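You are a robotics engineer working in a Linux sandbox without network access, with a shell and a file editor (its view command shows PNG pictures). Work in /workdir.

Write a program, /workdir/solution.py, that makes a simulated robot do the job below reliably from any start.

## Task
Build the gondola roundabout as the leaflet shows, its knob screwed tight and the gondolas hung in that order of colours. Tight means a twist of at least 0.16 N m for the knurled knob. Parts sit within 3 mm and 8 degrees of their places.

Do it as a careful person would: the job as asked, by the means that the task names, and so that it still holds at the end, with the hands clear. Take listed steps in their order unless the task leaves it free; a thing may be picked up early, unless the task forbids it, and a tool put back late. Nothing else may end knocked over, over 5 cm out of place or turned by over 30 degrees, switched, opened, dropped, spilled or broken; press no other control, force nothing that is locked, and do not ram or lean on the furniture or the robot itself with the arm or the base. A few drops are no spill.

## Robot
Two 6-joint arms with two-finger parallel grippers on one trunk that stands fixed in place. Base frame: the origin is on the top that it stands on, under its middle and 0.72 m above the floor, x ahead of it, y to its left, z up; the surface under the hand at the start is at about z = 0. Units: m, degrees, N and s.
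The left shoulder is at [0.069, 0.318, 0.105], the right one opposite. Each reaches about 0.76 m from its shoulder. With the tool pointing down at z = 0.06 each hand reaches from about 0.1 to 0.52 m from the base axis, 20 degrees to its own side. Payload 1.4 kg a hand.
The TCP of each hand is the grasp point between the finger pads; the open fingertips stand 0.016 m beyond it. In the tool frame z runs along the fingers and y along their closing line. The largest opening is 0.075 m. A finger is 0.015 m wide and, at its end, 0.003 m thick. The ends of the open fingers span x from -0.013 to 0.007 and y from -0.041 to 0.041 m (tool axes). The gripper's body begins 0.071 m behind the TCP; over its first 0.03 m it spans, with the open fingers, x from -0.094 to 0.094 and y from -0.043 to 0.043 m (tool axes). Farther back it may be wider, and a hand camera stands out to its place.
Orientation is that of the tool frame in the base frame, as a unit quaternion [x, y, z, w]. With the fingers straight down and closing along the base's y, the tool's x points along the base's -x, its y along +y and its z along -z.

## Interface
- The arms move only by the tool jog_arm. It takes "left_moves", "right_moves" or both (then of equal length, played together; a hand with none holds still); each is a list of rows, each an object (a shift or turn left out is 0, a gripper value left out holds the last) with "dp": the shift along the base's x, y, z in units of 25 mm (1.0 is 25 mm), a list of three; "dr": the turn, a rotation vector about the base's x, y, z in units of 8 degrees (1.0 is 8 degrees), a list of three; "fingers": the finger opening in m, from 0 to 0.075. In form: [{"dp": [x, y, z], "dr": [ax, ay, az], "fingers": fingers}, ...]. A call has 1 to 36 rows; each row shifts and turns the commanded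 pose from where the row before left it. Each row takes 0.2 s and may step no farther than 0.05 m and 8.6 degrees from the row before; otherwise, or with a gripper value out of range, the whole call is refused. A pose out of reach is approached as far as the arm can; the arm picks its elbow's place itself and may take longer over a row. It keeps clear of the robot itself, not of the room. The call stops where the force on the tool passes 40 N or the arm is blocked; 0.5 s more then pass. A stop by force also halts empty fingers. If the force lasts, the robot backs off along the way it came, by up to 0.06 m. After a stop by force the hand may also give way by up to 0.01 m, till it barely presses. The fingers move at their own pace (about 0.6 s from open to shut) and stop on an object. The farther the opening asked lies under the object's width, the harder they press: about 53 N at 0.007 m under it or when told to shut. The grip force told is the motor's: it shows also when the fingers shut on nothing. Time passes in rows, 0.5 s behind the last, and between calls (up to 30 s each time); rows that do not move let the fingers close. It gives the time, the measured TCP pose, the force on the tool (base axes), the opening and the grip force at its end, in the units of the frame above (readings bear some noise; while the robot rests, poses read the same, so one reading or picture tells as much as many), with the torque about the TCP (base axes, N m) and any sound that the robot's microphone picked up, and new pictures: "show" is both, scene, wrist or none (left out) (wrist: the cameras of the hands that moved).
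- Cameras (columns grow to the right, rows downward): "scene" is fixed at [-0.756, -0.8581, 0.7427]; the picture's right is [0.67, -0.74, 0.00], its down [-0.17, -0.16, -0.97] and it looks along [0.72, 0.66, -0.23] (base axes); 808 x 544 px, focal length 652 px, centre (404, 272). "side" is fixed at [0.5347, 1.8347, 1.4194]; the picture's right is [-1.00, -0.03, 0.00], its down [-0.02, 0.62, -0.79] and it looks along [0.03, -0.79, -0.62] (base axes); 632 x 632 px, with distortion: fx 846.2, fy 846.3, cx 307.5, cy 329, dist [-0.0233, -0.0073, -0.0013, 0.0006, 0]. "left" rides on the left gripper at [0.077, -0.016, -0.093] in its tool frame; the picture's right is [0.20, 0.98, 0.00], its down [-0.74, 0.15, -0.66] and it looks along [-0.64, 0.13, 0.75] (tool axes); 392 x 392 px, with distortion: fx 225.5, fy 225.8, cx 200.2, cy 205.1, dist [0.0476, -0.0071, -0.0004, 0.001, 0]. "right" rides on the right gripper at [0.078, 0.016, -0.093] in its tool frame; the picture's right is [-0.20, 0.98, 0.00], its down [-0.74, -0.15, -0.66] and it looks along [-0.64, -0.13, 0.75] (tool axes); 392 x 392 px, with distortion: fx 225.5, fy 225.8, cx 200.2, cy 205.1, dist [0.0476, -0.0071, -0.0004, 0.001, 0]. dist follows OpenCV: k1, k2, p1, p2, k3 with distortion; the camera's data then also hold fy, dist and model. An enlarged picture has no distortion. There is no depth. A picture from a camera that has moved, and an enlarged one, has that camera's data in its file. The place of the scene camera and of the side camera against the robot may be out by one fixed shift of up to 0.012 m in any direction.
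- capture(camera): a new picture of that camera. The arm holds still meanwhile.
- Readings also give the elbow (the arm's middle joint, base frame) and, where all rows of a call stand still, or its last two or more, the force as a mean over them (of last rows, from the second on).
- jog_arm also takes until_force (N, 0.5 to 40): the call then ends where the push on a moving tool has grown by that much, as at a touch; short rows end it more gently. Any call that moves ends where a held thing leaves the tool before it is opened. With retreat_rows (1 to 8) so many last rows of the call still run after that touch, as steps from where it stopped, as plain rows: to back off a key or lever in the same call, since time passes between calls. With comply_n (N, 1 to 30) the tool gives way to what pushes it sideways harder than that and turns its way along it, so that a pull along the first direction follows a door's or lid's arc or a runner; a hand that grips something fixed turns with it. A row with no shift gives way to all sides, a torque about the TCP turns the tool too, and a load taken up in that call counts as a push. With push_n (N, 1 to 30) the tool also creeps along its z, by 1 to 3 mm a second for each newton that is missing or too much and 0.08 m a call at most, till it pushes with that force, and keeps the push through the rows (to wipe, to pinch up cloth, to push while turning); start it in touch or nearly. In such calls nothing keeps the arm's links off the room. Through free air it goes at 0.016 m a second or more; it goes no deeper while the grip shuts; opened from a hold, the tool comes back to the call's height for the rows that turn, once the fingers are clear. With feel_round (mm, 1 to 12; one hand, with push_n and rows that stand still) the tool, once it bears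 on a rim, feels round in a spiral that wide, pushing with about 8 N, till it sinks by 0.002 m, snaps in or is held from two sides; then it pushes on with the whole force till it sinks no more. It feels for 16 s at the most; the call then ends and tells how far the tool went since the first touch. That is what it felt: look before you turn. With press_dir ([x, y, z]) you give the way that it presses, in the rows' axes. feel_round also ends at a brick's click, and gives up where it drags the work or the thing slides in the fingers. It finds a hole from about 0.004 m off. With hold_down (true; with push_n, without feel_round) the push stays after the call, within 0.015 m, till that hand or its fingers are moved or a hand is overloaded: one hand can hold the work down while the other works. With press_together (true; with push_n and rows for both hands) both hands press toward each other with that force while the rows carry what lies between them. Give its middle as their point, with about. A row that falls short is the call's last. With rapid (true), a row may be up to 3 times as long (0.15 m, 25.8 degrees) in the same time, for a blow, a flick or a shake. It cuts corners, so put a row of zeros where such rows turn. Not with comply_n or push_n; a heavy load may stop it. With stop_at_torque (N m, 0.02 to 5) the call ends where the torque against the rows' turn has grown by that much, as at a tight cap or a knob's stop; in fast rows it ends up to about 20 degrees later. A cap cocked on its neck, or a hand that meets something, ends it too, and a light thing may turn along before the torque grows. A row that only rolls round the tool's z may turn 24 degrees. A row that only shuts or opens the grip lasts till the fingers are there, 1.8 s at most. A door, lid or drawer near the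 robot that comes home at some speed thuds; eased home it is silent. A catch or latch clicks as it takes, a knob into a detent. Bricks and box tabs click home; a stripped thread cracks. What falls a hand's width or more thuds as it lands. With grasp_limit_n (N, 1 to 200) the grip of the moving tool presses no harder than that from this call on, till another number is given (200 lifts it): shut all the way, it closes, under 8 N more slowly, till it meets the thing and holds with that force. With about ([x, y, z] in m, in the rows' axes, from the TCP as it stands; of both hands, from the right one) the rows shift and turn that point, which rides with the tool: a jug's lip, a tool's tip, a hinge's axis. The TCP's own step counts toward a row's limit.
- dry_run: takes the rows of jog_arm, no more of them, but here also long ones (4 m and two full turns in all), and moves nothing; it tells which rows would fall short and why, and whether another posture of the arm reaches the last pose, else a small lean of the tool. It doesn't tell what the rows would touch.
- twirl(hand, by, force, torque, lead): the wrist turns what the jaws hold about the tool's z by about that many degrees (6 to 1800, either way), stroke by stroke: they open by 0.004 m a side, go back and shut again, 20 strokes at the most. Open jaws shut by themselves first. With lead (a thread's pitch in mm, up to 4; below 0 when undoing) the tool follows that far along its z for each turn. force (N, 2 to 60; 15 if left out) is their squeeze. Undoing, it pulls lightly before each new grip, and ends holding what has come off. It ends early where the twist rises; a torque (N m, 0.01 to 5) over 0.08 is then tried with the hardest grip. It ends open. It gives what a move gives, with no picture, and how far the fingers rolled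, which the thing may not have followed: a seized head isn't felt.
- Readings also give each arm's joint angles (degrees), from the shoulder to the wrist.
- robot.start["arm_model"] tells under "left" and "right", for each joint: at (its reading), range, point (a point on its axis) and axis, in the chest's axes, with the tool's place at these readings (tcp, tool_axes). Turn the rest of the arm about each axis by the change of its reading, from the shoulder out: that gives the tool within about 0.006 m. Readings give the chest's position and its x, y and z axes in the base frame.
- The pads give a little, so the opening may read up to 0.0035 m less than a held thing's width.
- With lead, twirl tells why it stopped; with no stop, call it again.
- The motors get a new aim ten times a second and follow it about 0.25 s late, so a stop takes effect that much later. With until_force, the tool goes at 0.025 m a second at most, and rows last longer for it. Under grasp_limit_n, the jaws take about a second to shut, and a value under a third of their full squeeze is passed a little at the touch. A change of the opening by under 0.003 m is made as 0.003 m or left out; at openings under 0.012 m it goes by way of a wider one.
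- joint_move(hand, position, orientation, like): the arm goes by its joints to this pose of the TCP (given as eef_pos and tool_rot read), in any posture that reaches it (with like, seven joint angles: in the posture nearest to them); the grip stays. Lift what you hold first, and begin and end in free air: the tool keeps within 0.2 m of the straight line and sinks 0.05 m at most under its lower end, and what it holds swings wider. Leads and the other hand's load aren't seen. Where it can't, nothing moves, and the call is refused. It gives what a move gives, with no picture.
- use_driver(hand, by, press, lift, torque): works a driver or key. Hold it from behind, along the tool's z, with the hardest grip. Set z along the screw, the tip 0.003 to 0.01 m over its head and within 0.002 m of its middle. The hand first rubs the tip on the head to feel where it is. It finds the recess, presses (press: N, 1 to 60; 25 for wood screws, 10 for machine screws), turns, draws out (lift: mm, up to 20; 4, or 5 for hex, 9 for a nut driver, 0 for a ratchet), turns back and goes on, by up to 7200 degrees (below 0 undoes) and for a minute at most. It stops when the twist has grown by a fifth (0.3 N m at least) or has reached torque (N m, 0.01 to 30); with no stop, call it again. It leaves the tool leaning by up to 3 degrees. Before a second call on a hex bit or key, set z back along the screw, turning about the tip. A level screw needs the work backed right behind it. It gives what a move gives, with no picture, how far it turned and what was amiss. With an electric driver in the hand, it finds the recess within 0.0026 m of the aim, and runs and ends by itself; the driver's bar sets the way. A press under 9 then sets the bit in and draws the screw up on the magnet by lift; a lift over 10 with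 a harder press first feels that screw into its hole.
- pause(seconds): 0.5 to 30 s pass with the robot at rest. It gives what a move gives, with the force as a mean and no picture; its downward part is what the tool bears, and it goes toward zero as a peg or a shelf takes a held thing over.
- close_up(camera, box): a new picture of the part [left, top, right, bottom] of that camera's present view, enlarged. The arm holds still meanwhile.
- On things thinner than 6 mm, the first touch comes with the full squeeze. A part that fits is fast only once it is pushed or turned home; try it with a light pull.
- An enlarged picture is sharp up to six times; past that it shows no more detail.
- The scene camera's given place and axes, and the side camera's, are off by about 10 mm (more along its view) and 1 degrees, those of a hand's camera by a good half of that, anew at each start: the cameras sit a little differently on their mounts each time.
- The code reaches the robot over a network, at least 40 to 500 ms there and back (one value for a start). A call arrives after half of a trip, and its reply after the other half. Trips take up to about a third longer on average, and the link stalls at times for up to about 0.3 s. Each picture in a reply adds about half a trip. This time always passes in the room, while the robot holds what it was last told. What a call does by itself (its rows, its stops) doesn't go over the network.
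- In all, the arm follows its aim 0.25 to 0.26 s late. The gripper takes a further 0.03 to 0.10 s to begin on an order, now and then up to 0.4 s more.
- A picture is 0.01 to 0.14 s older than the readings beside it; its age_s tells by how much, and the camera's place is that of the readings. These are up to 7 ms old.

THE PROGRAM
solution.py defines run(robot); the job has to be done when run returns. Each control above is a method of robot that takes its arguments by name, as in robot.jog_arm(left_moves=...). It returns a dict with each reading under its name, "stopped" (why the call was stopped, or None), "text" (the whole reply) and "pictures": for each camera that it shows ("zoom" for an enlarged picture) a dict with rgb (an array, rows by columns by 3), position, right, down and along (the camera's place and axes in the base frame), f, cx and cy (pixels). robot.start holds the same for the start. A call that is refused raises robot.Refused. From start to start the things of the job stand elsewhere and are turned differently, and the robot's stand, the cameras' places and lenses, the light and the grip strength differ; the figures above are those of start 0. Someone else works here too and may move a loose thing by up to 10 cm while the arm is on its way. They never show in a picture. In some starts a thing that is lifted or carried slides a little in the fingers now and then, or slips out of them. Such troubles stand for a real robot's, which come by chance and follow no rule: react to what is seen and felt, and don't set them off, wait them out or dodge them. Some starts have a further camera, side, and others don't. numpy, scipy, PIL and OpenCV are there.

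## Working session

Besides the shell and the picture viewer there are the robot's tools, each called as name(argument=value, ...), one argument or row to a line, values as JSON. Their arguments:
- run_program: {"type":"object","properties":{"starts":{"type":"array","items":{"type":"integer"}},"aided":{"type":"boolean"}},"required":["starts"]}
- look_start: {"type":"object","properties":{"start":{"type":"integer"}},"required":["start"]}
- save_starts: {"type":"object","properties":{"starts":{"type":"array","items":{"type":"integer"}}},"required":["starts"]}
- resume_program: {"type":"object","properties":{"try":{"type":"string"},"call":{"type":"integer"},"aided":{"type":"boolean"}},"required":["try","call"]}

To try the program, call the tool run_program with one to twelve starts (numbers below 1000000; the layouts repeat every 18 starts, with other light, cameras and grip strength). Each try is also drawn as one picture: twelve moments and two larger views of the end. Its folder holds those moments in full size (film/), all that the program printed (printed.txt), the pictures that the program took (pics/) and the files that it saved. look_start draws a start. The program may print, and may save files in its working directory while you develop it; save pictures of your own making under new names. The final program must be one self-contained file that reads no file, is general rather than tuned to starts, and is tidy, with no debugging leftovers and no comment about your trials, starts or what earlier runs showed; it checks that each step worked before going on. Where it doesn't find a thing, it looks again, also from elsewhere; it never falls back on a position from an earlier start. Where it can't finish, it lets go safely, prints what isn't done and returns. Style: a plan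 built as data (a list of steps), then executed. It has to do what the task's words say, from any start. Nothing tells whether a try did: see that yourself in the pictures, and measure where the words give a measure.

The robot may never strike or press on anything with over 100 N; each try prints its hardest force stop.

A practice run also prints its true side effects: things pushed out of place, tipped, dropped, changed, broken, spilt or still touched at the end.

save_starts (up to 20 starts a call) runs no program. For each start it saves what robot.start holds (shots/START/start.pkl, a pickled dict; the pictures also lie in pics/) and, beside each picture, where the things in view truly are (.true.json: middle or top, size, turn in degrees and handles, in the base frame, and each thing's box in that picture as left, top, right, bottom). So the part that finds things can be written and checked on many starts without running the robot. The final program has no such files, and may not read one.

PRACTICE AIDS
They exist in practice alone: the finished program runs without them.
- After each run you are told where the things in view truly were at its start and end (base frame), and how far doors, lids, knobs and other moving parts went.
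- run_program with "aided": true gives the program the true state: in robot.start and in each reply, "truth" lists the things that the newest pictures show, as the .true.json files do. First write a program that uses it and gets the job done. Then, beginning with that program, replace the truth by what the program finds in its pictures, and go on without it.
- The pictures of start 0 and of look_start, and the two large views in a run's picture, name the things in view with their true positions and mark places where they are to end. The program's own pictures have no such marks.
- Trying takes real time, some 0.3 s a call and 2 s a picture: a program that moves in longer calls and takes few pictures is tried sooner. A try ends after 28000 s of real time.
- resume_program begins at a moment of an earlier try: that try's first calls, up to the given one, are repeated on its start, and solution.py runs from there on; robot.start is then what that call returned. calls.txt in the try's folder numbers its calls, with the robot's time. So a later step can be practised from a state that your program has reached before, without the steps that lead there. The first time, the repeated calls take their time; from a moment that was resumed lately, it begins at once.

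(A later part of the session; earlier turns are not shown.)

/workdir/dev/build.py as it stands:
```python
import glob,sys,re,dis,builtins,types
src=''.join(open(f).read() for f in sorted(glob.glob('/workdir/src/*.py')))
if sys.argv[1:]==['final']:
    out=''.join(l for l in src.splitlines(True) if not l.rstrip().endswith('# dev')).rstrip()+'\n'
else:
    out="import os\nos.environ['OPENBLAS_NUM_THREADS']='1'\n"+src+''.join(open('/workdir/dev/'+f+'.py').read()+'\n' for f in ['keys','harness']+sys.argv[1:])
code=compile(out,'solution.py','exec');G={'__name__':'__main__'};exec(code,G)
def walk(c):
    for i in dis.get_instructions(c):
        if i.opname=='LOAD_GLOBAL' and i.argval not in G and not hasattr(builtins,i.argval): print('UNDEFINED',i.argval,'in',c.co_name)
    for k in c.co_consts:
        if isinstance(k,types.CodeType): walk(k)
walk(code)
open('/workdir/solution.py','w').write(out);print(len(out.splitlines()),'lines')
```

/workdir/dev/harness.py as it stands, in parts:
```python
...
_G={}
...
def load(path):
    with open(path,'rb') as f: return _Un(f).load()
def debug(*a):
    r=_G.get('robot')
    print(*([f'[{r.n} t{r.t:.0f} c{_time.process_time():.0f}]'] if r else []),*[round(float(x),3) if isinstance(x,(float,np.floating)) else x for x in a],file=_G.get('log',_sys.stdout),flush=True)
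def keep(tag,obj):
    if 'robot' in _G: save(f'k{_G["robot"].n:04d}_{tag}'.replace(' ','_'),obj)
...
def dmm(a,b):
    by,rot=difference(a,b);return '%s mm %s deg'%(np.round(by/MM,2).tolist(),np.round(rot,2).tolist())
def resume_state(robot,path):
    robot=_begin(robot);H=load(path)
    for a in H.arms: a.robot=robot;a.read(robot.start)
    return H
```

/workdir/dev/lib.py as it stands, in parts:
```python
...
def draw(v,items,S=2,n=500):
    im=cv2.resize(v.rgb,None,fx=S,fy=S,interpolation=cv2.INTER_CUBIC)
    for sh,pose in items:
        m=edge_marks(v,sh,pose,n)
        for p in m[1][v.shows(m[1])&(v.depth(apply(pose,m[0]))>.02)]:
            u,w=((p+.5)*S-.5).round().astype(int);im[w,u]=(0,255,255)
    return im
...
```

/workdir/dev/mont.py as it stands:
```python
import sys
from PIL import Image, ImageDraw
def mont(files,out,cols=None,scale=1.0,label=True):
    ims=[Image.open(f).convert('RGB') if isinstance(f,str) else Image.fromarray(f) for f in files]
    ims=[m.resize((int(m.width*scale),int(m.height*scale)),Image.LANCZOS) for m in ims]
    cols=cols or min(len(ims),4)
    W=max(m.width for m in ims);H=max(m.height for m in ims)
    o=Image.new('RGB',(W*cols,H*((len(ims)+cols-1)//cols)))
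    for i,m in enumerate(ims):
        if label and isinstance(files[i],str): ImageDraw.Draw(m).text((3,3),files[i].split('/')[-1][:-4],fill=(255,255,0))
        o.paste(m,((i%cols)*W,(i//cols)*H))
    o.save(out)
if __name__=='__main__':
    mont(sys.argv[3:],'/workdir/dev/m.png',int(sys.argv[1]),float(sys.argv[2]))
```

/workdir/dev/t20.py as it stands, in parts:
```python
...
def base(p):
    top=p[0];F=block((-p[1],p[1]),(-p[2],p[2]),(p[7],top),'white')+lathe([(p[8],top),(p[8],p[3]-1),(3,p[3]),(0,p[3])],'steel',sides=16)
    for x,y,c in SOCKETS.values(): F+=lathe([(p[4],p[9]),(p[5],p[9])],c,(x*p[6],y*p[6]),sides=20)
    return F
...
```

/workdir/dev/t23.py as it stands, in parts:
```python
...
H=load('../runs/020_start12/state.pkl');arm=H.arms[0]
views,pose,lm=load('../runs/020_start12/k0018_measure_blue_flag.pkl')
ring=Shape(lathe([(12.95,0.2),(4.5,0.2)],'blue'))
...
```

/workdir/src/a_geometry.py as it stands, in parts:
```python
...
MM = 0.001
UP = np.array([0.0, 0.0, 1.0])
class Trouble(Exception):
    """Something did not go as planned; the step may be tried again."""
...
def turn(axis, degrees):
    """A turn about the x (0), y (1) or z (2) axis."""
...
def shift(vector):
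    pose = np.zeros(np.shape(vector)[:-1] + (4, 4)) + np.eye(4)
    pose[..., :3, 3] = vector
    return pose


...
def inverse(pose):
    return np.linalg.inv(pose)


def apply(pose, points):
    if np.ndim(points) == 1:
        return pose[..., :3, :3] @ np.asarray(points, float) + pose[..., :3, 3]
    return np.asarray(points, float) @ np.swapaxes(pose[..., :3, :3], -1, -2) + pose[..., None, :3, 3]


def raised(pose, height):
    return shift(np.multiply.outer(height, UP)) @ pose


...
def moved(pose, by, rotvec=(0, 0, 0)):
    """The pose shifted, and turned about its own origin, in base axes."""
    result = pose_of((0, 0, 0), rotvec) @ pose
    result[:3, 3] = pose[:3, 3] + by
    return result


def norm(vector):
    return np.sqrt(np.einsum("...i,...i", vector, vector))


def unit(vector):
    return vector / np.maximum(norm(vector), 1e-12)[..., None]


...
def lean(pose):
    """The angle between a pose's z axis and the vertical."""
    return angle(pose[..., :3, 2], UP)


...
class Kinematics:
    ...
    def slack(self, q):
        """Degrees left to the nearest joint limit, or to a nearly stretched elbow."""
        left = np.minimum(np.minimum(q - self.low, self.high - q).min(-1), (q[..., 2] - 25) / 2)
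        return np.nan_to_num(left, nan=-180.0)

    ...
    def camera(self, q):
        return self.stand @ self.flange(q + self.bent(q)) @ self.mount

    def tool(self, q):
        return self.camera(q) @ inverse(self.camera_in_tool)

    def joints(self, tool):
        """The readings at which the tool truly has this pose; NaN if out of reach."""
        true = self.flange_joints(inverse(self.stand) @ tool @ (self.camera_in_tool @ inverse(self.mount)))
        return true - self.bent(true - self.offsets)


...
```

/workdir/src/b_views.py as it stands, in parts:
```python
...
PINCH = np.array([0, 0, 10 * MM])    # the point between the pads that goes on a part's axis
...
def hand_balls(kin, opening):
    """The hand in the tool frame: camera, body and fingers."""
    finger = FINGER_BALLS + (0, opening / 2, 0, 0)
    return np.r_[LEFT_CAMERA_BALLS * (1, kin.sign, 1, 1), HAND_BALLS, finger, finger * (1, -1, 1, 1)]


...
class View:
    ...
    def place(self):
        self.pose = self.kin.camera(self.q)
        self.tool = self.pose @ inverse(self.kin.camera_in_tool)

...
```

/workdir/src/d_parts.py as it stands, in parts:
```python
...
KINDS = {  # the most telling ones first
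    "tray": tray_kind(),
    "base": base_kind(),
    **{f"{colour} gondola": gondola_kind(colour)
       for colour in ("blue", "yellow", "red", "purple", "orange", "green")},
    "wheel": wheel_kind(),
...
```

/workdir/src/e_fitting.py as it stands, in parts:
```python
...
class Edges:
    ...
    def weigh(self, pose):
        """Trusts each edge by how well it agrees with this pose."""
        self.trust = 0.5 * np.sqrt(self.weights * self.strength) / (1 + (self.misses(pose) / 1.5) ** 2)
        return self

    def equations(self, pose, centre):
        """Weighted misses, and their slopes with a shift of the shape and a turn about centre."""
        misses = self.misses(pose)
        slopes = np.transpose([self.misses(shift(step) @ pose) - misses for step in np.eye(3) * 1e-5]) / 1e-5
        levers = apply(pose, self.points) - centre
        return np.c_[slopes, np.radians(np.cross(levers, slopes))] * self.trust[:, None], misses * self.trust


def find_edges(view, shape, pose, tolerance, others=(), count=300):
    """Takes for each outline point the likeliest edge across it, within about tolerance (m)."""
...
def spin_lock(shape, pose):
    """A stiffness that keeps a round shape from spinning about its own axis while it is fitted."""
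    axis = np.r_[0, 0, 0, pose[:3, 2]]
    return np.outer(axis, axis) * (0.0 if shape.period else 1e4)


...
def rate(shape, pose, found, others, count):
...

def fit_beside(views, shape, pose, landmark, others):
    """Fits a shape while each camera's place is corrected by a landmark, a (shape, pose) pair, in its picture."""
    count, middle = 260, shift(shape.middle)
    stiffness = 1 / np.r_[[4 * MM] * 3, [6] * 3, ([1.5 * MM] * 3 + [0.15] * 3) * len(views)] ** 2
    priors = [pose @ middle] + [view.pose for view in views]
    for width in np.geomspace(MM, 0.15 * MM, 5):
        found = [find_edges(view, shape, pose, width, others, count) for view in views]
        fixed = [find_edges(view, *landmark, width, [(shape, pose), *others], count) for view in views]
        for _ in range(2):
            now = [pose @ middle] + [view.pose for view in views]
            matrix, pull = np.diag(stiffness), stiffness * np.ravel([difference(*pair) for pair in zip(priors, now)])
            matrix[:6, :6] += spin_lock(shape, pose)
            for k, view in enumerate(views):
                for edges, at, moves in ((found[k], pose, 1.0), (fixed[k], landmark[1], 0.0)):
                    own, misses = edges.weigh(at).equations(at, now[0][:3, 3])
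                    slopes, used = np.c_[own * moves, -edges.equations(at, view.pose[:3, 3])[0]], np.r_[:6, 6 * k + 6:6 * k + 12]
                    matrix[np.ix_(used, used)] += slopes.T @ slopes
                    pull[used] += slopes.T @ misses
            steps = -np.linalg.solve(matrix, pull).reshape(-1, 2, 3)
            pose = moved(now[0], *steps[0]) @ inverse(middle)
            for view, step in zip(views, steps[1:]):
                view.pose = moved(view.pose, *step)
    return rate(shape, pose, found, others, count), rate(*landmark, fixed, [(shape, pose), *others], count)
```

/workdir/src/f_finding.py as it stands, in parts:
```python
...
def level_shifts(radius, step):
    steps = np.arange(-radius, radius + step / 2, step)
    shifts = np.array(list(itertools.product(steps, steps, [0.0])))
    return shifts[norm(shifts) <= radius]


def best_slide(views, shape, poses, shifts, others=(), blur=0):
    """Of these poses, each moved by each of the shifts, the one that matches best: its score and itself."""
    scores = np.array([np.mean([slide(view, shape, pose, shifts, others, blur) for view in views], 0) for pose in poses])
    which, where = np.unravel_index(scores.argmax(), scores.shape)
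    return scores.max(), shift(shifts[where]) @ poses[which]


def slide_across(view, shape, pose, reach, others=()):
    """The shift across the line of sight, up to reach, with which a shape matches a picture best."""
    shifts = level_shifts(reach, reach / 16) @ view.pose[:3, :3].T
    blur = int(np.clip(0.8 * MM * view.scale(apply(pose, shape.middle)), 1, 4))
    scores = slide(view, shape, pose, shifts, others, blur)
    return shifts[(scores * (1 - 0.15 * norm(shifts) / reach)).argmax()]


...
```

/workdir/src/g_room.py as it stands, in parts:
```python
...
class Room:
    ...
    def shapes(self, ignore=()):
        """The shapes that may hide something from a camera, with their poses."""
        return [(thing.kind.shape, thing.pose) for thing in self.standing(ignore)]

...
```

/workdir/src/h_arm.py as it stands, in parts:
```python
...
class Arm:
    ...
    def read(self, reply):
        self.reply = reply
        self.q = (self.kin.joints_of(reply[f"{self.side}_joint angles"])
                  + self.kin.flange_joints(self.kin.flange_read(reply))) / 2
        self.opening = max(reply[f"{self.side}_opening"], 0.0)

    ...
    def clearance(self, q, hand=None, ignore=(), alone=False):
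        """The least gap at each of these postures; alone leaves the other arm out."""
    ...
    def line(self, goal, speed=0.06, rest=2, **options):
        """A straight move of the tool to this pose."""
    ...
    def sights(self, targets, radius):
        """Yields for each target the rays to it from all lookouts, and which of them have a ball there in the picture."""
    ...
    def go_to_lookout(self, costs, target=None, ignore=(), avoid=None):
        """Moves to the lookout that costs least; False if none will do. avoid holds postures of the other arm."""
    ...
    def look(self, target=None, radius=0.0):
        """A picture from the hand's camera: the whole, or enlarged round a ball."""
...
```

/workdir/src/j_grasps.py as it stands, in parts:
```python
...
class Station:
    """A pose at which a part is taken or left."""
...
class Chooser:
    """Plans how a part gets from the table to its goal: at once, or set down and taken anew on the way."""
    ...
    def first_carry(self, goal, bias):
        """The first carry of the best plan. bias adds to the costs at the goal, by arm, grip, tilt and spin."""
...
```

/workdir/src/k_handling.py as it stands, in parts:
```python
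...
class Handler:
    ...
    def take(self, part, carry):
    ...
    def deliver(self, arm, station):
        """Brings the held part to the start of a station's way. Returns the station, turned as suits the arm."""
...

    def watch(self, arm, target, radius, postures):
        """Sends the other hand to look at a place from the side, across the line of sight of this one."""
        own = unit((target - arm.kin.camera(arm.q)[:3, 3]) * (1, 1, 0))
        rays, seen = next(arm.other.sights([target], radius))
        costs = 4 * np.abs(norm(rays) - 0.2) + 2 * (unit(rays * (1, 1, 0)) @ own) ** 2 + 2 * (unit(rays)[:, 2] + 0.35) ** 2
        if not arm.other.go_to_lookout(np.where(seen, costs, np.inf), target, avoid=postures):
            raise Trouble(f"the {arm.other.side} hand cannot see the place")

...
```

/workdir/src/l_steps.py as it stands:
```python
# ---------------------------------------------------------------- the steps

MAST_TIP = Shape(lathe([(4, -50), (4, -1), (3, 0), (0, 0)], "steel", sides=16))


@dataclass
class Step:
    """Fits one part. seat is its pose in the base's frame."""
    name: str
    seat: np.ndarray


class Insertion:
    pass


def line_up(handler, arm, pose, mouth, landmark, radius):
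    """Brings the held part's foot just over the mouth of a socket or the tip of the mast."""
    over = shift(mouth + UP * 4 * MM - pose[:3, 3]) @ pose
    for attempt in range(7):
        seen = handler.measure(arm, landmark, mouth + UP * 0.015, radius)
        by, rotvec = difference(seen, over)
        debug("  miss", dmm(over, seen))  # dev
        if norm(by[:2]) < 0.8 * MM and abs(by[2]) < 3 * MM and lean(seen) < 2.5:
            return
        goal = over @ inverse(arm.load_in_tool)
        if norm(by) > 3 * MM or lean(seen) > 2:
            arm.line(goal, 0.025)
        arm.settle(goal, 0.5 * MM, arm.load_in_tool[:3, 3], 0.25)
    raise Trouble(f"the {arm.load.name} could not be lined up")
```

```bash
cd /workdir; cat runs/023_start12/log.txt | cut -c1-150
```

```text
[100 t0 c1] carry blue flag left grip 0 tilt 18 cost 1.632 0.822 goal
[103 t372 c2] sight blue flag 0.897 0.897 1.0 0.963 [1.59, -0.51, -0.23] mm [0.46, -0.79, 0.47] deg
[104 t376 c2] down [0.69, 0.86, 1.54] mm [-0.22, -0.52, 0.06] deg
[106 t379 c2] settled [0.62, 0.03, 0.38] mm [-0.46, -0.24, -0.06] deg
[107 t379 c2] sight blue flag 0.662 0.757 0.833 0.7 [0.76, 0.14, 0.29] mm [0.02, -0.12, -0.4] deg
[108 t381 c2] gripped 0.025 0.026 50.2 [0.61, -0.11, 0.38] mm [-0.51, -0.24, -0.07] deg
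[115 t400 c2] measure 0.929 0.949 0.553 [-2.39, 0.05, -0.23] mm [-0.29, 1.57, 0.19] deg
[115 t400 c2]   miss [-0.97, 2.59, 10.63] mm [0.14, 1.59, 0.37] deg
[121 t408 c3] measure 0.868 0.924 0.587 [-0.35, -0.49, 0.21] mm [0.08, -0.02, 0.13] deg
[121 t408 c3]   miss [-0.66, -0.41, 0.16] mm [-0.26, 0.49, -0.02] deg
[124 t413 c3] measure 0.692 0.753 0.614 [0.19, 0.27, 0.01] mm [0.03, 0.09, 0.38] deg
[124 t413 c3] entered [-0.258 -0.54  -4.511] 0.609 [1.0, 0.7, 1.2] [0.02, 0.05, 0.0]
[124 t413 c3] depth 0.008 drop 0.0
[125 t417 c3] low [0.3, -0.42, 1.14] mm [-0.5, 0.19, 0.31] deg [0.5, -0.1, 1.4] [0.01, 0.02, 0.02]
[126 t418 c3] released []
[127 t420 c3] []
[127 t420 c4] carry fir 1 left grip 0 tilt 18 cost 2.143 0.791 goal
[132 t431 c5] sight fir 1 0.733 0.743 0.982 0.773 [0.2, 0.86, -0.01] mm [-0.06, 0.01, 0.0] deg
[133 t435 c5] down [2.49, 1.67, 2.9] mm [0.32, -0.21, 0.03] deg
[139 t445 c5] settled [0.86, 0.39, -0.09] mm [-0.33, 0.9, 0.06] deg
[140 t445 c5] sight fir 1 0.686 0.768 0.858 0.867 [-0.25, 0.31, 0.07] mm [-0.06, 0.26, 0.0] deg
[141 t447 c5] gripped 0.028 0.03 49.3 [0.86, 0.34, -0.09] mm [-0.32, 0.9, 0.01] deg
[147 t461 c6] measure 0.646 0.709 0.898 [-1.19, -0.75, 0.16] mm [0.02, 0.17, 0.0] deg
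[147 t461 c6]   miss [0.86, 0.96, 15.54] mm [0.12, -0.38, 0.02] deg
[155 t474 c6] measure 0.609 0.694 0.891 [-0.35, -0.12, 0.0] mm [0.06, 0.01, 0.0] deg
[155 t474 c6]   miss [0.11, -0.15, 0.48] mm [-0.35, -0.58, 0.0] deg
[158 t478 c6] measure 0.54 0.631 0.92 [0.2, -0.05, 0.74] mm [-0.09, -0.54, 0.0] deg
[158 t478 c6] entered [ 0.846 -0.638 -2.933] 1.13 [0.5, 0.7, -0.2] [0.05, 0.04, -0.01]
[158 t478 c7] depth 0.01 drop 0.0
[159 t481 c7] low [0.7, 0.12, 1.94] mm [-0.16, -0.19, 0.11] deg [-0.6, 0.0, 0.8] [-0.01, 0.0, -0.03]
[160 t483 c7] released []
[161 t485 c7] []
[161 t485 c7] carry house left grip 0 tilt 36 cost 1.488 0.787 goal
[166 t496 c7] sight house 0.775 0.898 0.817 1.183 [-0.13, 1.53, -0.01] mm [0.49, 0.19, 0.0] deg
[167 t500 c7] down [2.23, 1.57, 2.16] mm [0.01, -0.23, -0.2] deg
[173 t510 c7] settled [-0.29, 0.4, -0.45] mm [-1.08, 0.62, 0.06] deg
[174 t510 c7] sight house 0.678 0.834 0.75 1.143 [0.89, -0.19, 0.18] mm [-0.03, -0.03, -0.0] deg
[175 t512 c7] gripped 0.049 0.052 50.5 [-0.1, 0.18, -0.8] mm [-1.24, 0.64, 0.05] deg
[183 t536 c8] measure 0.491 0.61 0.844 [0.35, 1.49, -5.98] mm [0.05, 0.26, -0.0] deg
[183 t536 c8]   miss [-1.04, 3.87, 1.71] mm [-0.31, 0.88, 0.01] deg
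[192 t549 c9] measure 0.679 0.807 0.789 [0.49, 0.15, -0.67] mm [0.02, -0.13, 0.0] deg
[192 t549 c9]   miss [-0.39, 0.36, -2.58] mm [-0.63, 0.27, -0.25] deg
[195 t553 c9] measure 0.695 0.83 0.835 [0.3, -0.12, -0.05] mm [-0.07, 0.02, -0.0] deg
[195 t553 c9] entered [-0.676  0.606 -7.352] 0.951 [0.1, -1.2, 0.7] [0.06, 0.04, 0.03]
[195 t553 c9] depth 0.105 drop 0.045
[196 t560 c9] low [0.25, 0.89, -0.64] mm [-0.13, 0.68, -0.01] deg [0.5, -0.4, 0.0] [-0.01, 0.03, 0.0]
[197 t562 c9] released []
[198 t566 c9] []
[198 t566 c10] carry roof left grip 0 tilt 30 cost 2.339 1.042 goal
[201 t573 c10] sight roof 0.843 0.91 0.901 1.107 [0.5, 1.97, 0.31] mm [0.16, 0.07, 0.0] deg
[202 t576 c10] down [1.74, 2.47, 0.53] mm [-0.09, -0.11, -0.16] deg
[205 t581 c10] settled [-0.14, -0.16, -0.48] mm [-0.63, 0.52, -0.14] deg
[206 t581 c10] sight roof 0.851 0.906 0.918 1.11 [0.33, -1.22, 0.09] mm [0.0, 0.06, 0.0] deg
[207 t584 c10] gripped 0.022 0.024 50.2 [2.7, 1.2, 2.64] mm [-0.33, -0.09, -0.25] deg
[213 t595 c11] measure 0.814 0.83 0.743 [0.26, -0.62, 1.34] mm [-0.22, 0.12, 0.0] deg
[213 t595 c11]   miss [0.37, 0.52, 12.52] mm [-0.49, 0.32, 0.04] deg
[218 t602 c11] measure 0.789 0.791 0.871 [0.33, 0.42, -3.4] mm [-0.06, 0.08, -0.0] deg
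[218 t602 c11]   miss [0.67, 0.47, -2.84] mm [-0.56, 0.36, -0.06] deg
[222 t607 c12] measure 0.803 0.831 0.812 [-0.16, -0.07, -1.1] mm [0.21, -0.12, 0.0] deg
[222 t607 c12]   miss [-0.03, -0.09, -0.57] mm [-0.92, -0.29, -0.24] deg
[225 t612 c12] measure 0.809 0.825 0.862 [0.05, -0.09, -0.82] mm [-0.08, 0.05, -0.0] deg
[225 t612 c12] entered [ 1.026 -0.688 -6.623] 0.789 [1.6, -0.3, 0.9] [0.02, 0.02, 0.01]
[225 t612 c12] depth 0.096 drop 0.025
[226 t618 c12] low [-0.01, 0.86, -2.23] mm [-0.13, 0.73, 0.04] deg [0.5, 0.2, 0.3] [-0.02, 0.02, -0.02]
[227 t620 c12] released []
[228 t624 c12] []
[228 t624 c13] carry long sleeve left grip 0 tilt 30 cost 2.282 0.961 goal
[232 t632 c13] sight long sleeve 0.959 0.959 1.0 1.083 [1.33, 1.81, 0.13] mm [0.4, -0.05, 0.0] deg
[233 t635 c13] down [3.49, -1.11, 0.77] mm [-0.45, -0.2, -0.12] deg
[234 t637 c13] settled [0.49, 0.59, -0.49] mm [-0.23, 0.54, 0.07] deg
[235 t637 c13] sight long sleeve 0.937 0.937 1.0 1.027 [-0.29, -0.14, -0.11] mm [0.14, -0.04, 0.0] deg
[236 t639 c13] gripped 0.023 0.024 49.9 [0.38, 0.74, -0.5] mm [-0.13, 0.62, -0.12] deg
[242 t650 c14] measure 0.794 0.805 0.706 [0.82, 1.33, 1.48] mm [-0.06, -0.03, 0.0] deg
[242 t650 c14]   miss [2.2, 5.75, 9.37] mm [0.15, 0.14, 0.71] deg
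[247 t657 c14] measure 0.664 0.671 0.803 [-0.19, -0.22, -4.91] mm [0.14, -0.07, -0.0] deg
[247 t657 c14]   miss [0.22, -0.46, -4.27] mm [-0.68, 0.25, -0.26] deg
[252 t664 c15] measure 0.701 0.709 0.714 [-0.37, -0.27, 1.17] mm [-0.01, -0.02, 0.0] deg
[252 t664 c15]   miss [-0.69, -0.53, 1.37] mm [-0.65, 0.46, -0.22] deg
[258 t672 c15] measure 0.709 0.718 0.707 [0.18, 0.15, 0.51] mm [-0.08, 0.12, 0.0] deg
[258 t672 c15]   miss [0.12, 0.07, 0.94] mm [-0.39, 0.6, -0.16] deg
[261 t676 c15] measure 0.764 0.776 0.804 [0.14, -0.07, -0.67] mm [-0.08, 0.21, 0.0] deg
[261 t676 c15] entered [ 0.766 -0.319 -7.683] 1.514 [1.0, -1.0, 0.3] [0.02, 0.02, 0.03]
[261 t676 c15] depth 0.097 drop 0.001
[262 t683 c15] low [0.63, 0.74, -0.67] mm [0.09, 0.75, 0.15] deg [0.8, -0.6, 0.7] [-0.03, 0.0, 0.0]
[263 t684 c15] released []
[264 t688 c15] []
[264 t688 c16] carry short sleeve left grip 0 tilt 42 cost 2.654 1.291 goal
[268 t702 c16] sight short sleeve 0.961 0.964 0.997 1.06 [-2.22, 0.99, -0.08] mm [-0.29, 0.53, 0.0] deg
[269 t706 c16] down [2.9, 1.0, 2.82] mm [-0.37, -0.21, 0.23] deg
[272 t711 c16] settled [0.02, 0.69, -0.48] mm [-0.78, 0.79, -0.41] deg
[273 t711 c16] sight short sleeve 0.724 0.743 0.967 0.99 [1.27, -0.79, 0.54] mm [0.3, 0.24, -0.0] deg
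[274 t713 c16] gripped 0.018 0.02 49.9 [0.21, 0.5, -0.66] mm [-0.78, 0.79, -0.41] deg
[279 t729 c17] measure 0.814 0.824 0.751 [-1.9, -1.36, 1.22] mm [-0.89, -0.09, 0.0] deg
[279 t729 c17]   miss [0.42, -3.23, 12.73] mm [-1.19, -0.25, -0.35] deg
[286 t740 c17] measure 0.648 0.668 0.821 [-0.27, 0.57, -5.42] mm [-0.31, 0.12, 0.0] deg
[286 t740 c17]   miss [-0.69, 0.58, -6.43] mm [-0.3, 0.56, -0.04] deg
[290 t745 c18] measure 0.58 0.625 0.672 [0.27, 0.09, 0.26] mm [-0.21, -0.08, 0.0] deg
[290 t745 c18]   miss [0.07, 0.48, -0.15] mm [-0.64, 0.17, -0.15] deg
[293 t749 c18] measure 0.836 0.849 0.841 [0.03, -0.09, -0.26] mm [-0.09, 0.31, 0.0] deg
[293 t749 c18] entered [ 0.782 -0.008 -6.594] 1.052 [0.6, -0.3, 1.0] [0.0, 0.03, 0.03]
[293 t749 c18] depth 0.063 drop 0.0
[294 t755 c18] low [0.3, -0.12, -0.47] mm [-0.48, 0.48, -0.07] deg [-0.9, -0.5, 1.6] [0.0, 0.0, -0.02]
[295 t756 c18] released []
[296 t760 c18] []
[296 t760 c19] carry ring left grip 0 tilt 42 cost 2.915 1.81 goal
[301 t775 c19] sight ring 0.912 0.954 0.941 1.07 [-1.43, 0.53, 0.58] mm [-0.74, 0.05, -0.0] deg
[302 t779 c19] down [1.73, 1.3, 2.3] mm [-0.17, -0.16, 0.1] deg
[303 t780 c19] settled [0.84, 0.29, 0.26] mm [-0.64, 0.41, -0.05] deg
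[304 t780 c19] sight ring 0.831 0.902 0.896 1.077 [0.81, 1.25, 0.59] mm [-0.05, 0.17, -0.0] deg
[305 t782 c19] gripped 0.025 0.026 50.1 [1.11, 0.37, 0.32] mm [-0.59, 0.27, -0.03] deg
[311 t799 c20] measure 0.678 0.738 0.746 [-0.28, -0.78, 0.51] mm [-0.14, 0.1, 0.0] deg
[311 t799 c20]   miss [2.3, -0.95, 9.93] mm [0.17, 0.22, 0.12] deg
[315 t805 c20] measure 0.677 0.752 0.78 [-0.55, -0.08, -3.82] mm [-0.04, 0.0, 0.0] deg
[315 t805 c20]   miss [-0.62, 0.28, -4.06] mm [-0.04, 0.37, -0.04] deg
[324 t818 c21] measure 0.692 0.76 0.72 [0.27, 0.03, 0.87] mm [-0.08, -0.03, 0.0] deg
[324 t818 c21]   miss [0.19, -0.26, -1.53] mm [-0.42, 0.09, -0.44] deg
[327 t822 c21] measure 0.756 0.81 0.884 [0.16, 0.17, 0.29] mm [-0.08, 0.02, 0.0] deg
[327 t822 c21] entered [ 0.638 -0.544 -5.96 ] 0.67 [0.9, -0.1, 0.4] [-0.02, 0.02, 0.04]
[327 t822 c21] depth 0.04 drop 0.0
[328 t827 c21] low [0.36, 0.1, -0.13] mm [-0.28, 0.27, -0.09] deg [0.7, -0.6, 0.6] [0.0, 0.02, -0.03]
[329 t828 c21] released []
[330 t831 c21] []
[330 t831 c23] carry wheel right grip 0 tilt 42 cost 12.397 0.983 goal
[333 t841 c23] sight wheel 0.541 0.615 0.838 0.787 [0.03, -0.79, -0.27] mm [-0.22, -0.2, 0.07] deg
[334 t845 c23] down [0.96, -0.86, 3.34] mm [-0.46, -0.44, 0.16] deg
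[339 t853 c23] settled [-0.65, -0.33, -0.21] mm [-0.06, 0.13, -0.02] deg
[340 t853 c24] sight wheel 0.599 0.629 0.936 0.717 [1.64, 0.36, 0.03] mm [-0.18, -0.26, 0.01] deg
[341 t855 c24] gripped 0.029 0.03 49.8 [-0.31, 0.19, -0.19] mm [-0.0, 0.05, 0.14] deg
[348 t879 c24] measure 0.718 0.745 0.597 [-0.82, -0.62, -0.75] mm [-0.06, 0.38, 0.22] deg
[348 t879 c24]   miss [-1.58, -3.77, 10.1] mm [-0.25, 0.45, 0.45] deg
[356 t891 c25] measure 0.74 0.756 0.479 [0.82, -0.51, -0.42] mm [-0.13, -0.03, -0.06] deg
[356 t891 c25]   miss [0.84, -0.45, -1.57] mm [-0.45, 0.5, 0.19] deg
[364 t902 c25] measure 0.746 0.769 0.438 [-0.04, 0.14, -0.41] mm [0.18, -0.06, 0.04] deg
[364 t902 c25]   miss [-0.47, -0.77, -1.01] mm [0.03, 0.64, 0.05] deg
[369 t909 c25] measure 0.468 0.49 0.359 [0.42, 0.06, 2.34] mm [0.21, 0.05, 0.16] deg
[369 t909 c25]   miss [0.17, 0.13, 3.62] mm [0.46, 0.53, 0.35] deg
[378 t922 c26] measure 0.731 0.75 0.532 [-0.56, -0.31, -1.56] mm [0.13, -0.17, 0.05] deg
[378 t922 c26]   miss [-0.75, -0.8, -1.82] mm [-0.53, 0.57, 0.3] deg
[386 t933 c26] measure 0.723 0.746 0.532 [0.26, 0.13, 0.77] mm [0.08, -0.08, 0.06] deg
[386 t933 c26]   miss [0.65, -0.05, 1.07] mm [-0.46, 0.42, 0.11] deg
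[389 t938 c27] measure 0.734 0.756 0.713 [-0.03, -0.11, -0.07] mm [0.09, 0.04, 0.23] deg
[389 t938 c27] entered [ 0.09  -0.991 -9.45 ] 1.761 [1.2, 2.2, 0.8] [-0.02, 0.02, -0.03]
[389 t938 c27] depth 0.027 drop 0.0
[390 t942 c27] low [0.25, -0.33, 0.61] mm [-0.16, 0.02, 0.1] deg [0.7, 2.0, 1.2] [-0.05, 0.0, 0.03]
[391 t943 c27] released []
[392 t946 c27] []
```

```bash
cd /workdir/dev; cat > t24.py <<'EOF'
from lib import *
run=sys.argv[1];ims=[]
for k in sys.argv[2:]:
    f=glob.glob(f'../runs/{run}/k{int(k):04d}_measure*')[0];name=f.split('measure_')[1][:-4].replace('_',' ');shape=KINDS[name.rstrip(' 12')].shape
    views,pose,lm=load(f);landmark=(MAST_TIP,lm);p0=pose;v0=[v.pose for v in views]
    for view in views:
        view.pose = shift(-slide_across(view, *landmark, 8 * MM, [(shape, pose)])) @ view.pose
        pose = shift(slide_across(view, shape, pose, 6 * MM, [])) @ pose
    found, mark = fit_beside(views, shape, pose, landmark, [])
    print(name,dmm(p0,found.pose),[dmm(a,v.pose) for a,v in zip(v0,views)])
    ims+=[draw(v,[(shape,found.pose),landmark],1,200) for v in views]
mont(ims,'m.png',4)
EOF
python t24.py 023_start12 242 247 279 286
```

```text
long sleeve [0.82, 1.33, 1.48] mm [-0.06, -0.03, 0.0] deg ['[-2.48, 0.2, 1.45] mm [-0.02, -0.07, 0.02] deg', '[0.53, 1.34, 0.93] mm [0.06, 0.04, -0.02] deg']
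long sleeve [-0.19, -0.22, -4.91] mm [0.14, -0.07, -0.0] deg ['[-2.11, 0.75, 1.29] mm [-0.01, 0.0, -0.0] deg', '[0.32, 0.75, -3.88] mm [0.02, -0.02, -0.01] deg']
short sleeve [-1.9, -1.36, 1.22] mm [-0.89, -0.09, 0.0] deg ['[-0.33, -2.0, 1.76] mm [0.01, -0.07, 0.0] deg', '[-1.14, -0.95, 1.11] mm [0.05, 0.04, 0.0] deg']
short sleeve [-0.27, 0.57, -5.42] mm [-0.31, 0.12, 0.0] deg ['[-0.38, -2.18, 0.28] mm [-0.02, -0.0, -0.01] deg', '[-1.05, -0.3, -4.13] mm [-0.01, 0.02, -0.0] deg']
```

View /workdir/dev/m.png

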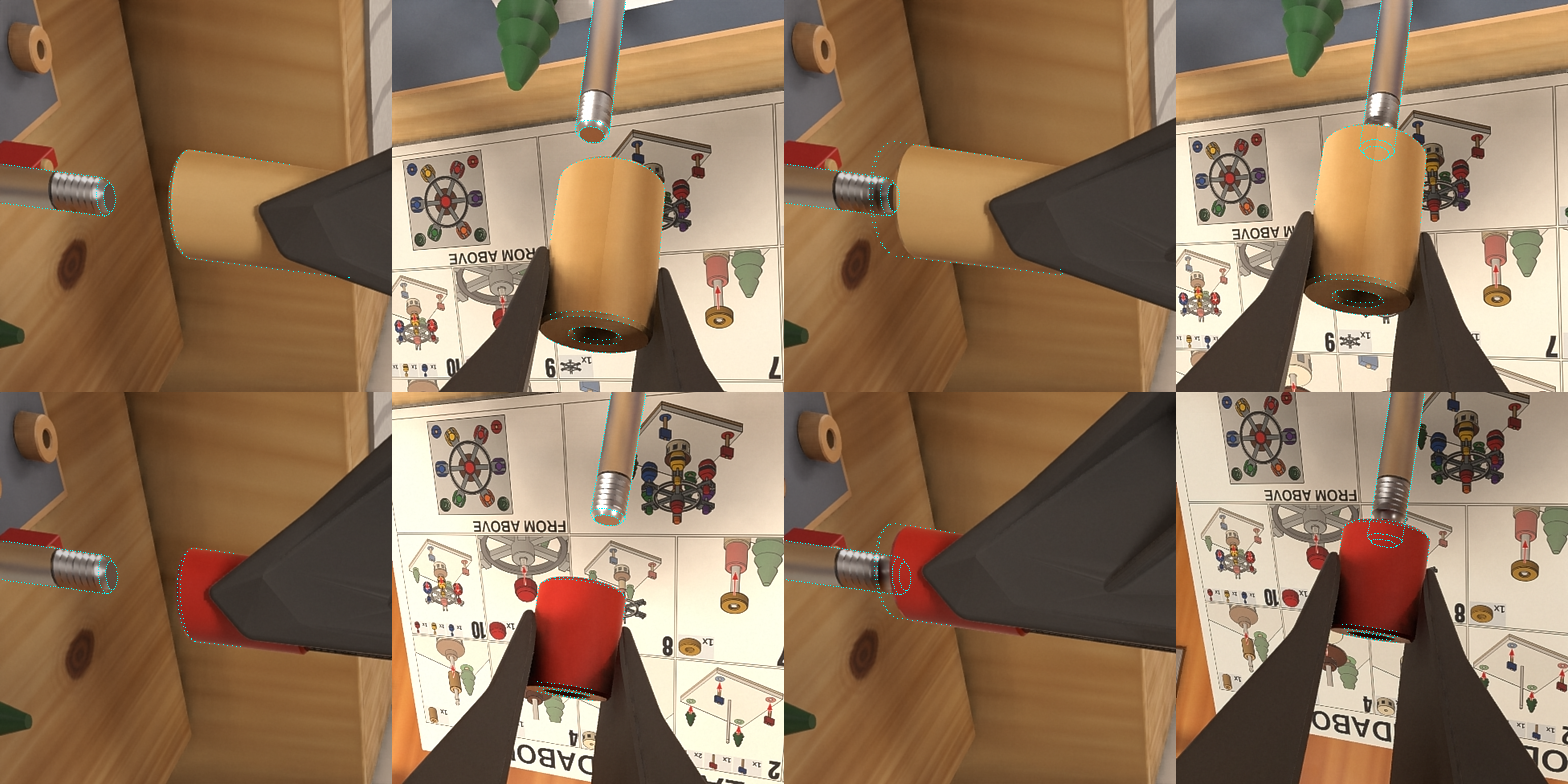

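```bash
cd /workdir
python - <<'EOF'
p='/workdir/src/e_fitting.py';s=open(p).read()
old=s[s.index('def fit_beside('):]
new='''def fit_beside(views, shape, pose, landmark, others):
    """Fits a shape while each camera is shifted across its view till a landmark, a (shape, pose) pair, is in place."""
    count, middle = 260, shift(shape.middle)
    stiffness = 1 / np.r_[[4 * MM] * 3, [6] * 3, [MM] * 2 * len(views)] ** 2
    change = np.zeros(len(stiffness))
    for width in np.geomspace(MM, 0.15 * MM, 5):
        found = [find_edges(view, shape, pose, width, others, count) for view in views]
        fixed = [find_edges(view, *landmark, width, [(shape, pose), *others], count) for view in views]
        for _ in range(2):
            matrix, pull = np.diag(stiffness), stiffness * change
            matrix[:6, :6] += spin_lock(shape, pose)
            for k, view in enumerate(views):
                used = np.r_[:6, 2 * k + 6:2 * k + 8]
                for edges, at, moves in ((found[k], pose, 1.0), (fixed[k], landmark[1], 0.0)):
                    own, misses = edges.weigh(at).equations(at, apply(pose, shape.middle))
                    slopes = np.c_[own * moves, -own[:, :3] @ view.pose[:3, :2]]
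                    matrix[np.ix_(used, used)] += slopes.T @ slopes
                    pull[used] += slopes.T @ misses
            step = -np.linalg.solve(matrix, pull)
            change += step
            pose = moved(pose @ middle, step[:3], step[3:6]) @ inverse(middle)
            for view, across in zip(views, step[6:].reshape(-1, 2)):
                view.pose = moved(view.pose, view.pose[:3, :2] @ across)
    return rate(shape, pose, found, others, count), rate(*landmark, fixed, [(shape, pose), *others], count)


'''
open(p,'w').write(s.replace(old,new))
p='/workdir/src/k_handling.py';s=open(p).read()
old=s[s.index('    def watch('):]
new='''
class Watch:
    """Both hands' cameras on a landmark, a (shape, pose) pair, beside which one hand holds a part."""

    def __init__(self, arm, landmark, postures, ignore):
        self.arm, self.landmark, self.others = arm, landmark, arm.room.shapes(ignore)
        self.focus, self.radius = landmark[1][:3, 3] + UP * 0.012, 0.045
        own = unit((self.focus - arm.kin.camera(arm.q)[:3, 3]) * (1, 1, 0))
        rays, seen = next(arm.other.sights([self.focus], self.radius))
        costs = 4 * np.abs(norm(rays) - 0.2) + 2 * (unit(rays * (1, 1, 0)) @ own) ** 2 + 2 * (unit(rays)[:, 2] + 0.35) ** 2
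        if not arm.other.go_to_lookout(np.where(seen, costs, np.inf), self.focus, avoid=postures):
            raise Trouble(f"the {arm.other.side} hand cannot see the place")

    def measure(self, afresh=False):
        """The held part's pose. Each arm's model is shifted so that it sees the landmark in its place."""
        arm, shape = self.arm, self.arm.load.kind.shape
        views = [looker.look(self.focus, self.radius) for looker in (arm.other, arm)]
        pose = arm.tool @ arm.load_in_tool
        keep("measure " + arm.load.name, (views, pose, self.landmark))  # dev
        if afresh:
            for view in views:
                off = slide_across(view, *self.landmark, 8 * MM, [(shape, pose), *self.others])
                view.pose = moved(view.pose, -off)
            slips = level_shifts(8 * MM, 0.6 * MM) @ arm.tool[:3, [0, 2, 1]].T
            poses = moved(arm.tool, -off) @ shift(PINCH) @ turn(1, np.arange(-12, 13, 4)) @ shift(-PINCH) @ arm.load_in_tool
            pose = best_slide(views, shape, poses, slips, self.others, blur=3)[1]
        found, mark = fit_beside(views, shape, pose, self.landmark, self.others)
        debug("measure", found.score, found.edges, mark.score, dmm(arm.tool @ arm.load_in_tool, found.pose), [((v.pose - v.kin.camera(v.q))[:3, 3] / MM).round(1).tolist() for v in views])  # dev
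        for view in views:
            view.kin.stand = moved(view.kin.stand, (view.pose - view.kin.camera(view.q))[:3, 3])
        arm.load_in_tool = inverse(arm.tool) @ found.pose
        return found.pose


'''
s=s.replace(old,new);open(p,'w').write(s)
p='/workdir/src/l_steps.py';s=open(p).read()
s=s.replace('[(4, -50), (4, -1), (3, 0), (0, 0)], "steel"','[(4, -40), (4, -11, "any"), (4, -1), (3, 0), (0, 0)], "steel"')
s=s.replace('def line_up(handler, arm, pose, mouth, landmark, radius):','def line_up(watch, arm, pose, mouth):').replace('handler.measure(arm, landmark, mouth + UP * 0.015, radius)','watch.measure(afresh=attempt == 0)')
open(p,'w').write(s)
EOF
cat > dev/x8.py <<'EOF'
def F(arm): return arm.reply.get(arm.side+'_mean force',arm.reply[arm.side+'_contact_force']),arm.reply[arm.side+'_torque'],[ (k,v) for k,v in arm.reply.items() if k not in KN]
def run(robot):
    global KN;KN=set(robot.start)|{'left_mean force'}
    H=resume_state(robot,'/workdir/runs/023_start12/k0392_end.pkl');room=H.room;B=room.base.pose;_G['robot'].n=392
    try:
        part=room.things['knob'];seat=B@shift(UP*.166);mouth=apply(B,UP*.178);goal=Station(seat,np.outer([.028,.012,0],UP))
        bias=np.zeros((2,1,1,1));bias[1]+=30
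        c=Chooser(room,H.arms,part).first_carry(goal,bias);arm=c.arm
        H.take(part,c);goal=H.deliver(arm,goal)
        W=Watch(arm,(MAST_TIP,shift(mouth)),arm.kin.joints(shift(goal.way)@goal.pose@inverse(arm.load_in_tool)),[room.base])
        line_up(W,arm,goal.pose,mouth)
        for i in range(3):
            arm.line(raised(arm.tool,-.006),.015)
            p=W.measure();debug('down',(p[:3,3]-mouth)/MM,lean(p),*F(arm))
        spins=np.arange(-120,121,10);T=seat@turn(2,spins)@inverse(seat)@arm.tool;q=arm.kin.joints(T)
        debug(np.c_[spins,q,arm.kin.slack(q),arm.clearance(q,hand_balls(arm.kin,.04),alone=True)*1000].round(0))
        H.W=W
    except Exception: debug(_tb.format_exc())
    keep('end',H)
EOF
python dev/build.py x8
```

```text
UNDEFINED KN in F
2010 lines
```

resume_program(
  try="023_start12",
  call=392,
)

```text
start 12: the program ran to its end; ended at 970 s after 8 calls; force stops 0; side effects: none; picture: runs/024_start12/film.png
truly, at the start (base frame, m): roundabout base middle [0.31, 0.145, 0.098], turned -90.0 degrees; toy fir middle [0.444, 0.513, 0.044], turned -42.0 degrees; toy fir middle [0.457, 0.295, 0.044], turned 53.0 degrees; red slalom flag middle [0.415, 0.364, 0.041], turned -90.0 degrees; blue slalom flag middle [0.415, 0.296, 0.041], turned -90.0 degrees; station house middle [0.202, 0.514, 0.024], turned 62.0 degrees; station roof middle [0.23, 0.39, 0.02], turned -90.0 degrees; long mast sleeve middle [0.23, 0.305, 0.027], turned -90.0 degrees; short mast sleeve middle [0.226, -0.288, 0.021], turned 174.0 degrees; lift wheel middle [0.277, -0.434, 0.021], turned -137.0 degrees; red gondola middle [0.315, 0.313, 0.046], turned 24.0 degrees; yellow gondola middle [0.305, -0.18, 0.046], turned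 -90.0 degrees; blue gondola middle [0.338, 0.491, 0.046], turned 42.0 degrees; green gondola middle [0.282, -0.131, 0.046], turned 89.0 degrees; orange gondola middle [0.308, 0.43, 0.046], turned 111.0 degrees; purple gondola middle [0.374, 0.288, 0.046], turned -151.0 degrees
truly, at the end (base frame, m): roundabout base middle [0.31, 0.145, 0.098], turned -90.0 degrees; toy fir middle [0.389, 0.067, 0.054], turned -106.0 degrees; toy fir middle [0.457, 0.295, 0.044], turned 53.0 degrees; red slalom flag middle [0.415, 0.364, 0.041], turned -90.0 degrees; blue slalom flag middle [0.232, 0.067, 0.051], turned -90.0 degrees; station house middle [0.31, 0.145, 0.046], turned -30.0 degrees; station roof middle [0.309, 0.145, 0.072], turned -176.0 degrees; long mast sleeve middle [0.31, 0.146, 0.101], turned -164.0 degrees; short mast sleeve middle [0.31, 0.146, 0.131], turned -140.0 degrees; lift wheel middle [0.31, 0.145, 0.164], turned -60.0 degrees; red gondola middle [0.315, 0.313, 0.046], turned 24.0 degrees; yellow gondola middle [0.305, -0.18, 0.046], turned -90.0 degrees; blue gondola middle [0.338, 0.491, 0.046], turned 42.0 degrees; green gondola middle [0.282, -0.131, 0.046], turned 89.0 degrees; orange gondola middle [0.308, 0.43, 0.046], turned 111.0 degrees; purple gondola middle [0.374, 0.288, 0.046], turned -151.0 degrees
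```

```bash
cd /workdir; cat runs/024_start12/log.txt | cut -c1-170
```

```text
[392 t0 c3] carry knob left grip 0 tilt 42 cost 6.499 4.257 goal
[397 t964 c3] sight knob 0.85 0.872 0.967 1.067 [-0.54, 0.82, -0.45] mm [0.19, -0.39, 0.0] deg
[398 t967 c3] down [-0.25, 0.38, 6.09] mm [-0.19, -0.34, 0.07] deg
[400 t970 c3] hindered time_s: 970.2
left_eef_pos: [0.1421, -0.2501, 0.0218]
left_tool_rot: [0.872, 0.327, -0.334, 0.148]
left_contact_force: [0.7, 0.5, 3.1]
left_torque: [0.06, 0.0, -0.01]
left_opening: 0.0407
left_gripper_force: 0.0
left_joint angles: [74.3, 52.5, 0.0, 56.8, 46.6, 53.3, -56.6]
left_elbow: [0.1221, 0.0791, 0.2662]
left hand out of reach, approached as far as the arm can: row 1 (row 1: the arm would meet the robot's body; short by 0.008 m and 1.0 degrees)
right_eef_pos: [0.2795, -0.4027, 0.3657]
right_tool_rot: [0.192, 0.884, -0.093, 0.416]
right_contact_force: [1.3, 0.6, 0.8]
right_torque: [-0.05, -0.04, 0.0]
right_opening: 0.0397
right_gripper_force: 0.1
right_joint angles: [-25.1, -19.8, 0.0, 71.3, 78.1, 89.8, -0.6]
right_elbow: [-0.0029, -0.271, 0.3531]
left joints allow a turn about the tool's z of: [0.0, 0.0]
chest position: [0.0001, -0.0001, 0.1051]
chest axes: [[1.0, 0.0, 0.0], [0.0, 1.0, 0.0], [0.0, 0.0, 1.0]]
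[400 t970 c3] Traceback (most recent call last):
  File "solution.py", line 1999, in run
    H.take(part,c);goal=H.deliver(arm,goal)
    ~~~~~~^^^^^^^^
  File "solution.py", line 1851, in take
    arm.settle(tool, MM)
    ~~~~~~~~~~^^^^^^^^^^
  File "solution.py", line 1475, in settle
    self.nudge(np.r_[0, np.linalg.solve(slopes.T @ slopes + reluctance, slopes.T @ miss)])
    ~~~~~~~~~~^^^^^^^^^^^^^^^^^^^^^^^^^^^^^^^^^^^^^^^^^^^^^^^^^^^^^^^^^^^^^^^^^^^^^^^^^^^^
  File "solution.py", line 1462, in nudge
    self.play([rest + way * (threshold + np.minimum(np.abs(step) / PULSE_SHARE, np.abs(step) + 1))] + [rest + step] * 2)
    ~~~~~~~~~^^^^^^^^^^^^^^^^^^^^^^^^^^^^^^^^^^^^^^^^^^^^^^^^^^^^^^^^^^^^^^^^^^^^^^^^^^^^^^^^^^^^^^^^^^^^^^^^^^^^^^^^^^^
  File "solution.py", line 1423, in play
    raise Trouble(f"the {self.side} arm was stopped: {hindrance}")
<run_path>.Trouble: the left arm was stopped: left hand out of reach, approached as far as the arm can
```

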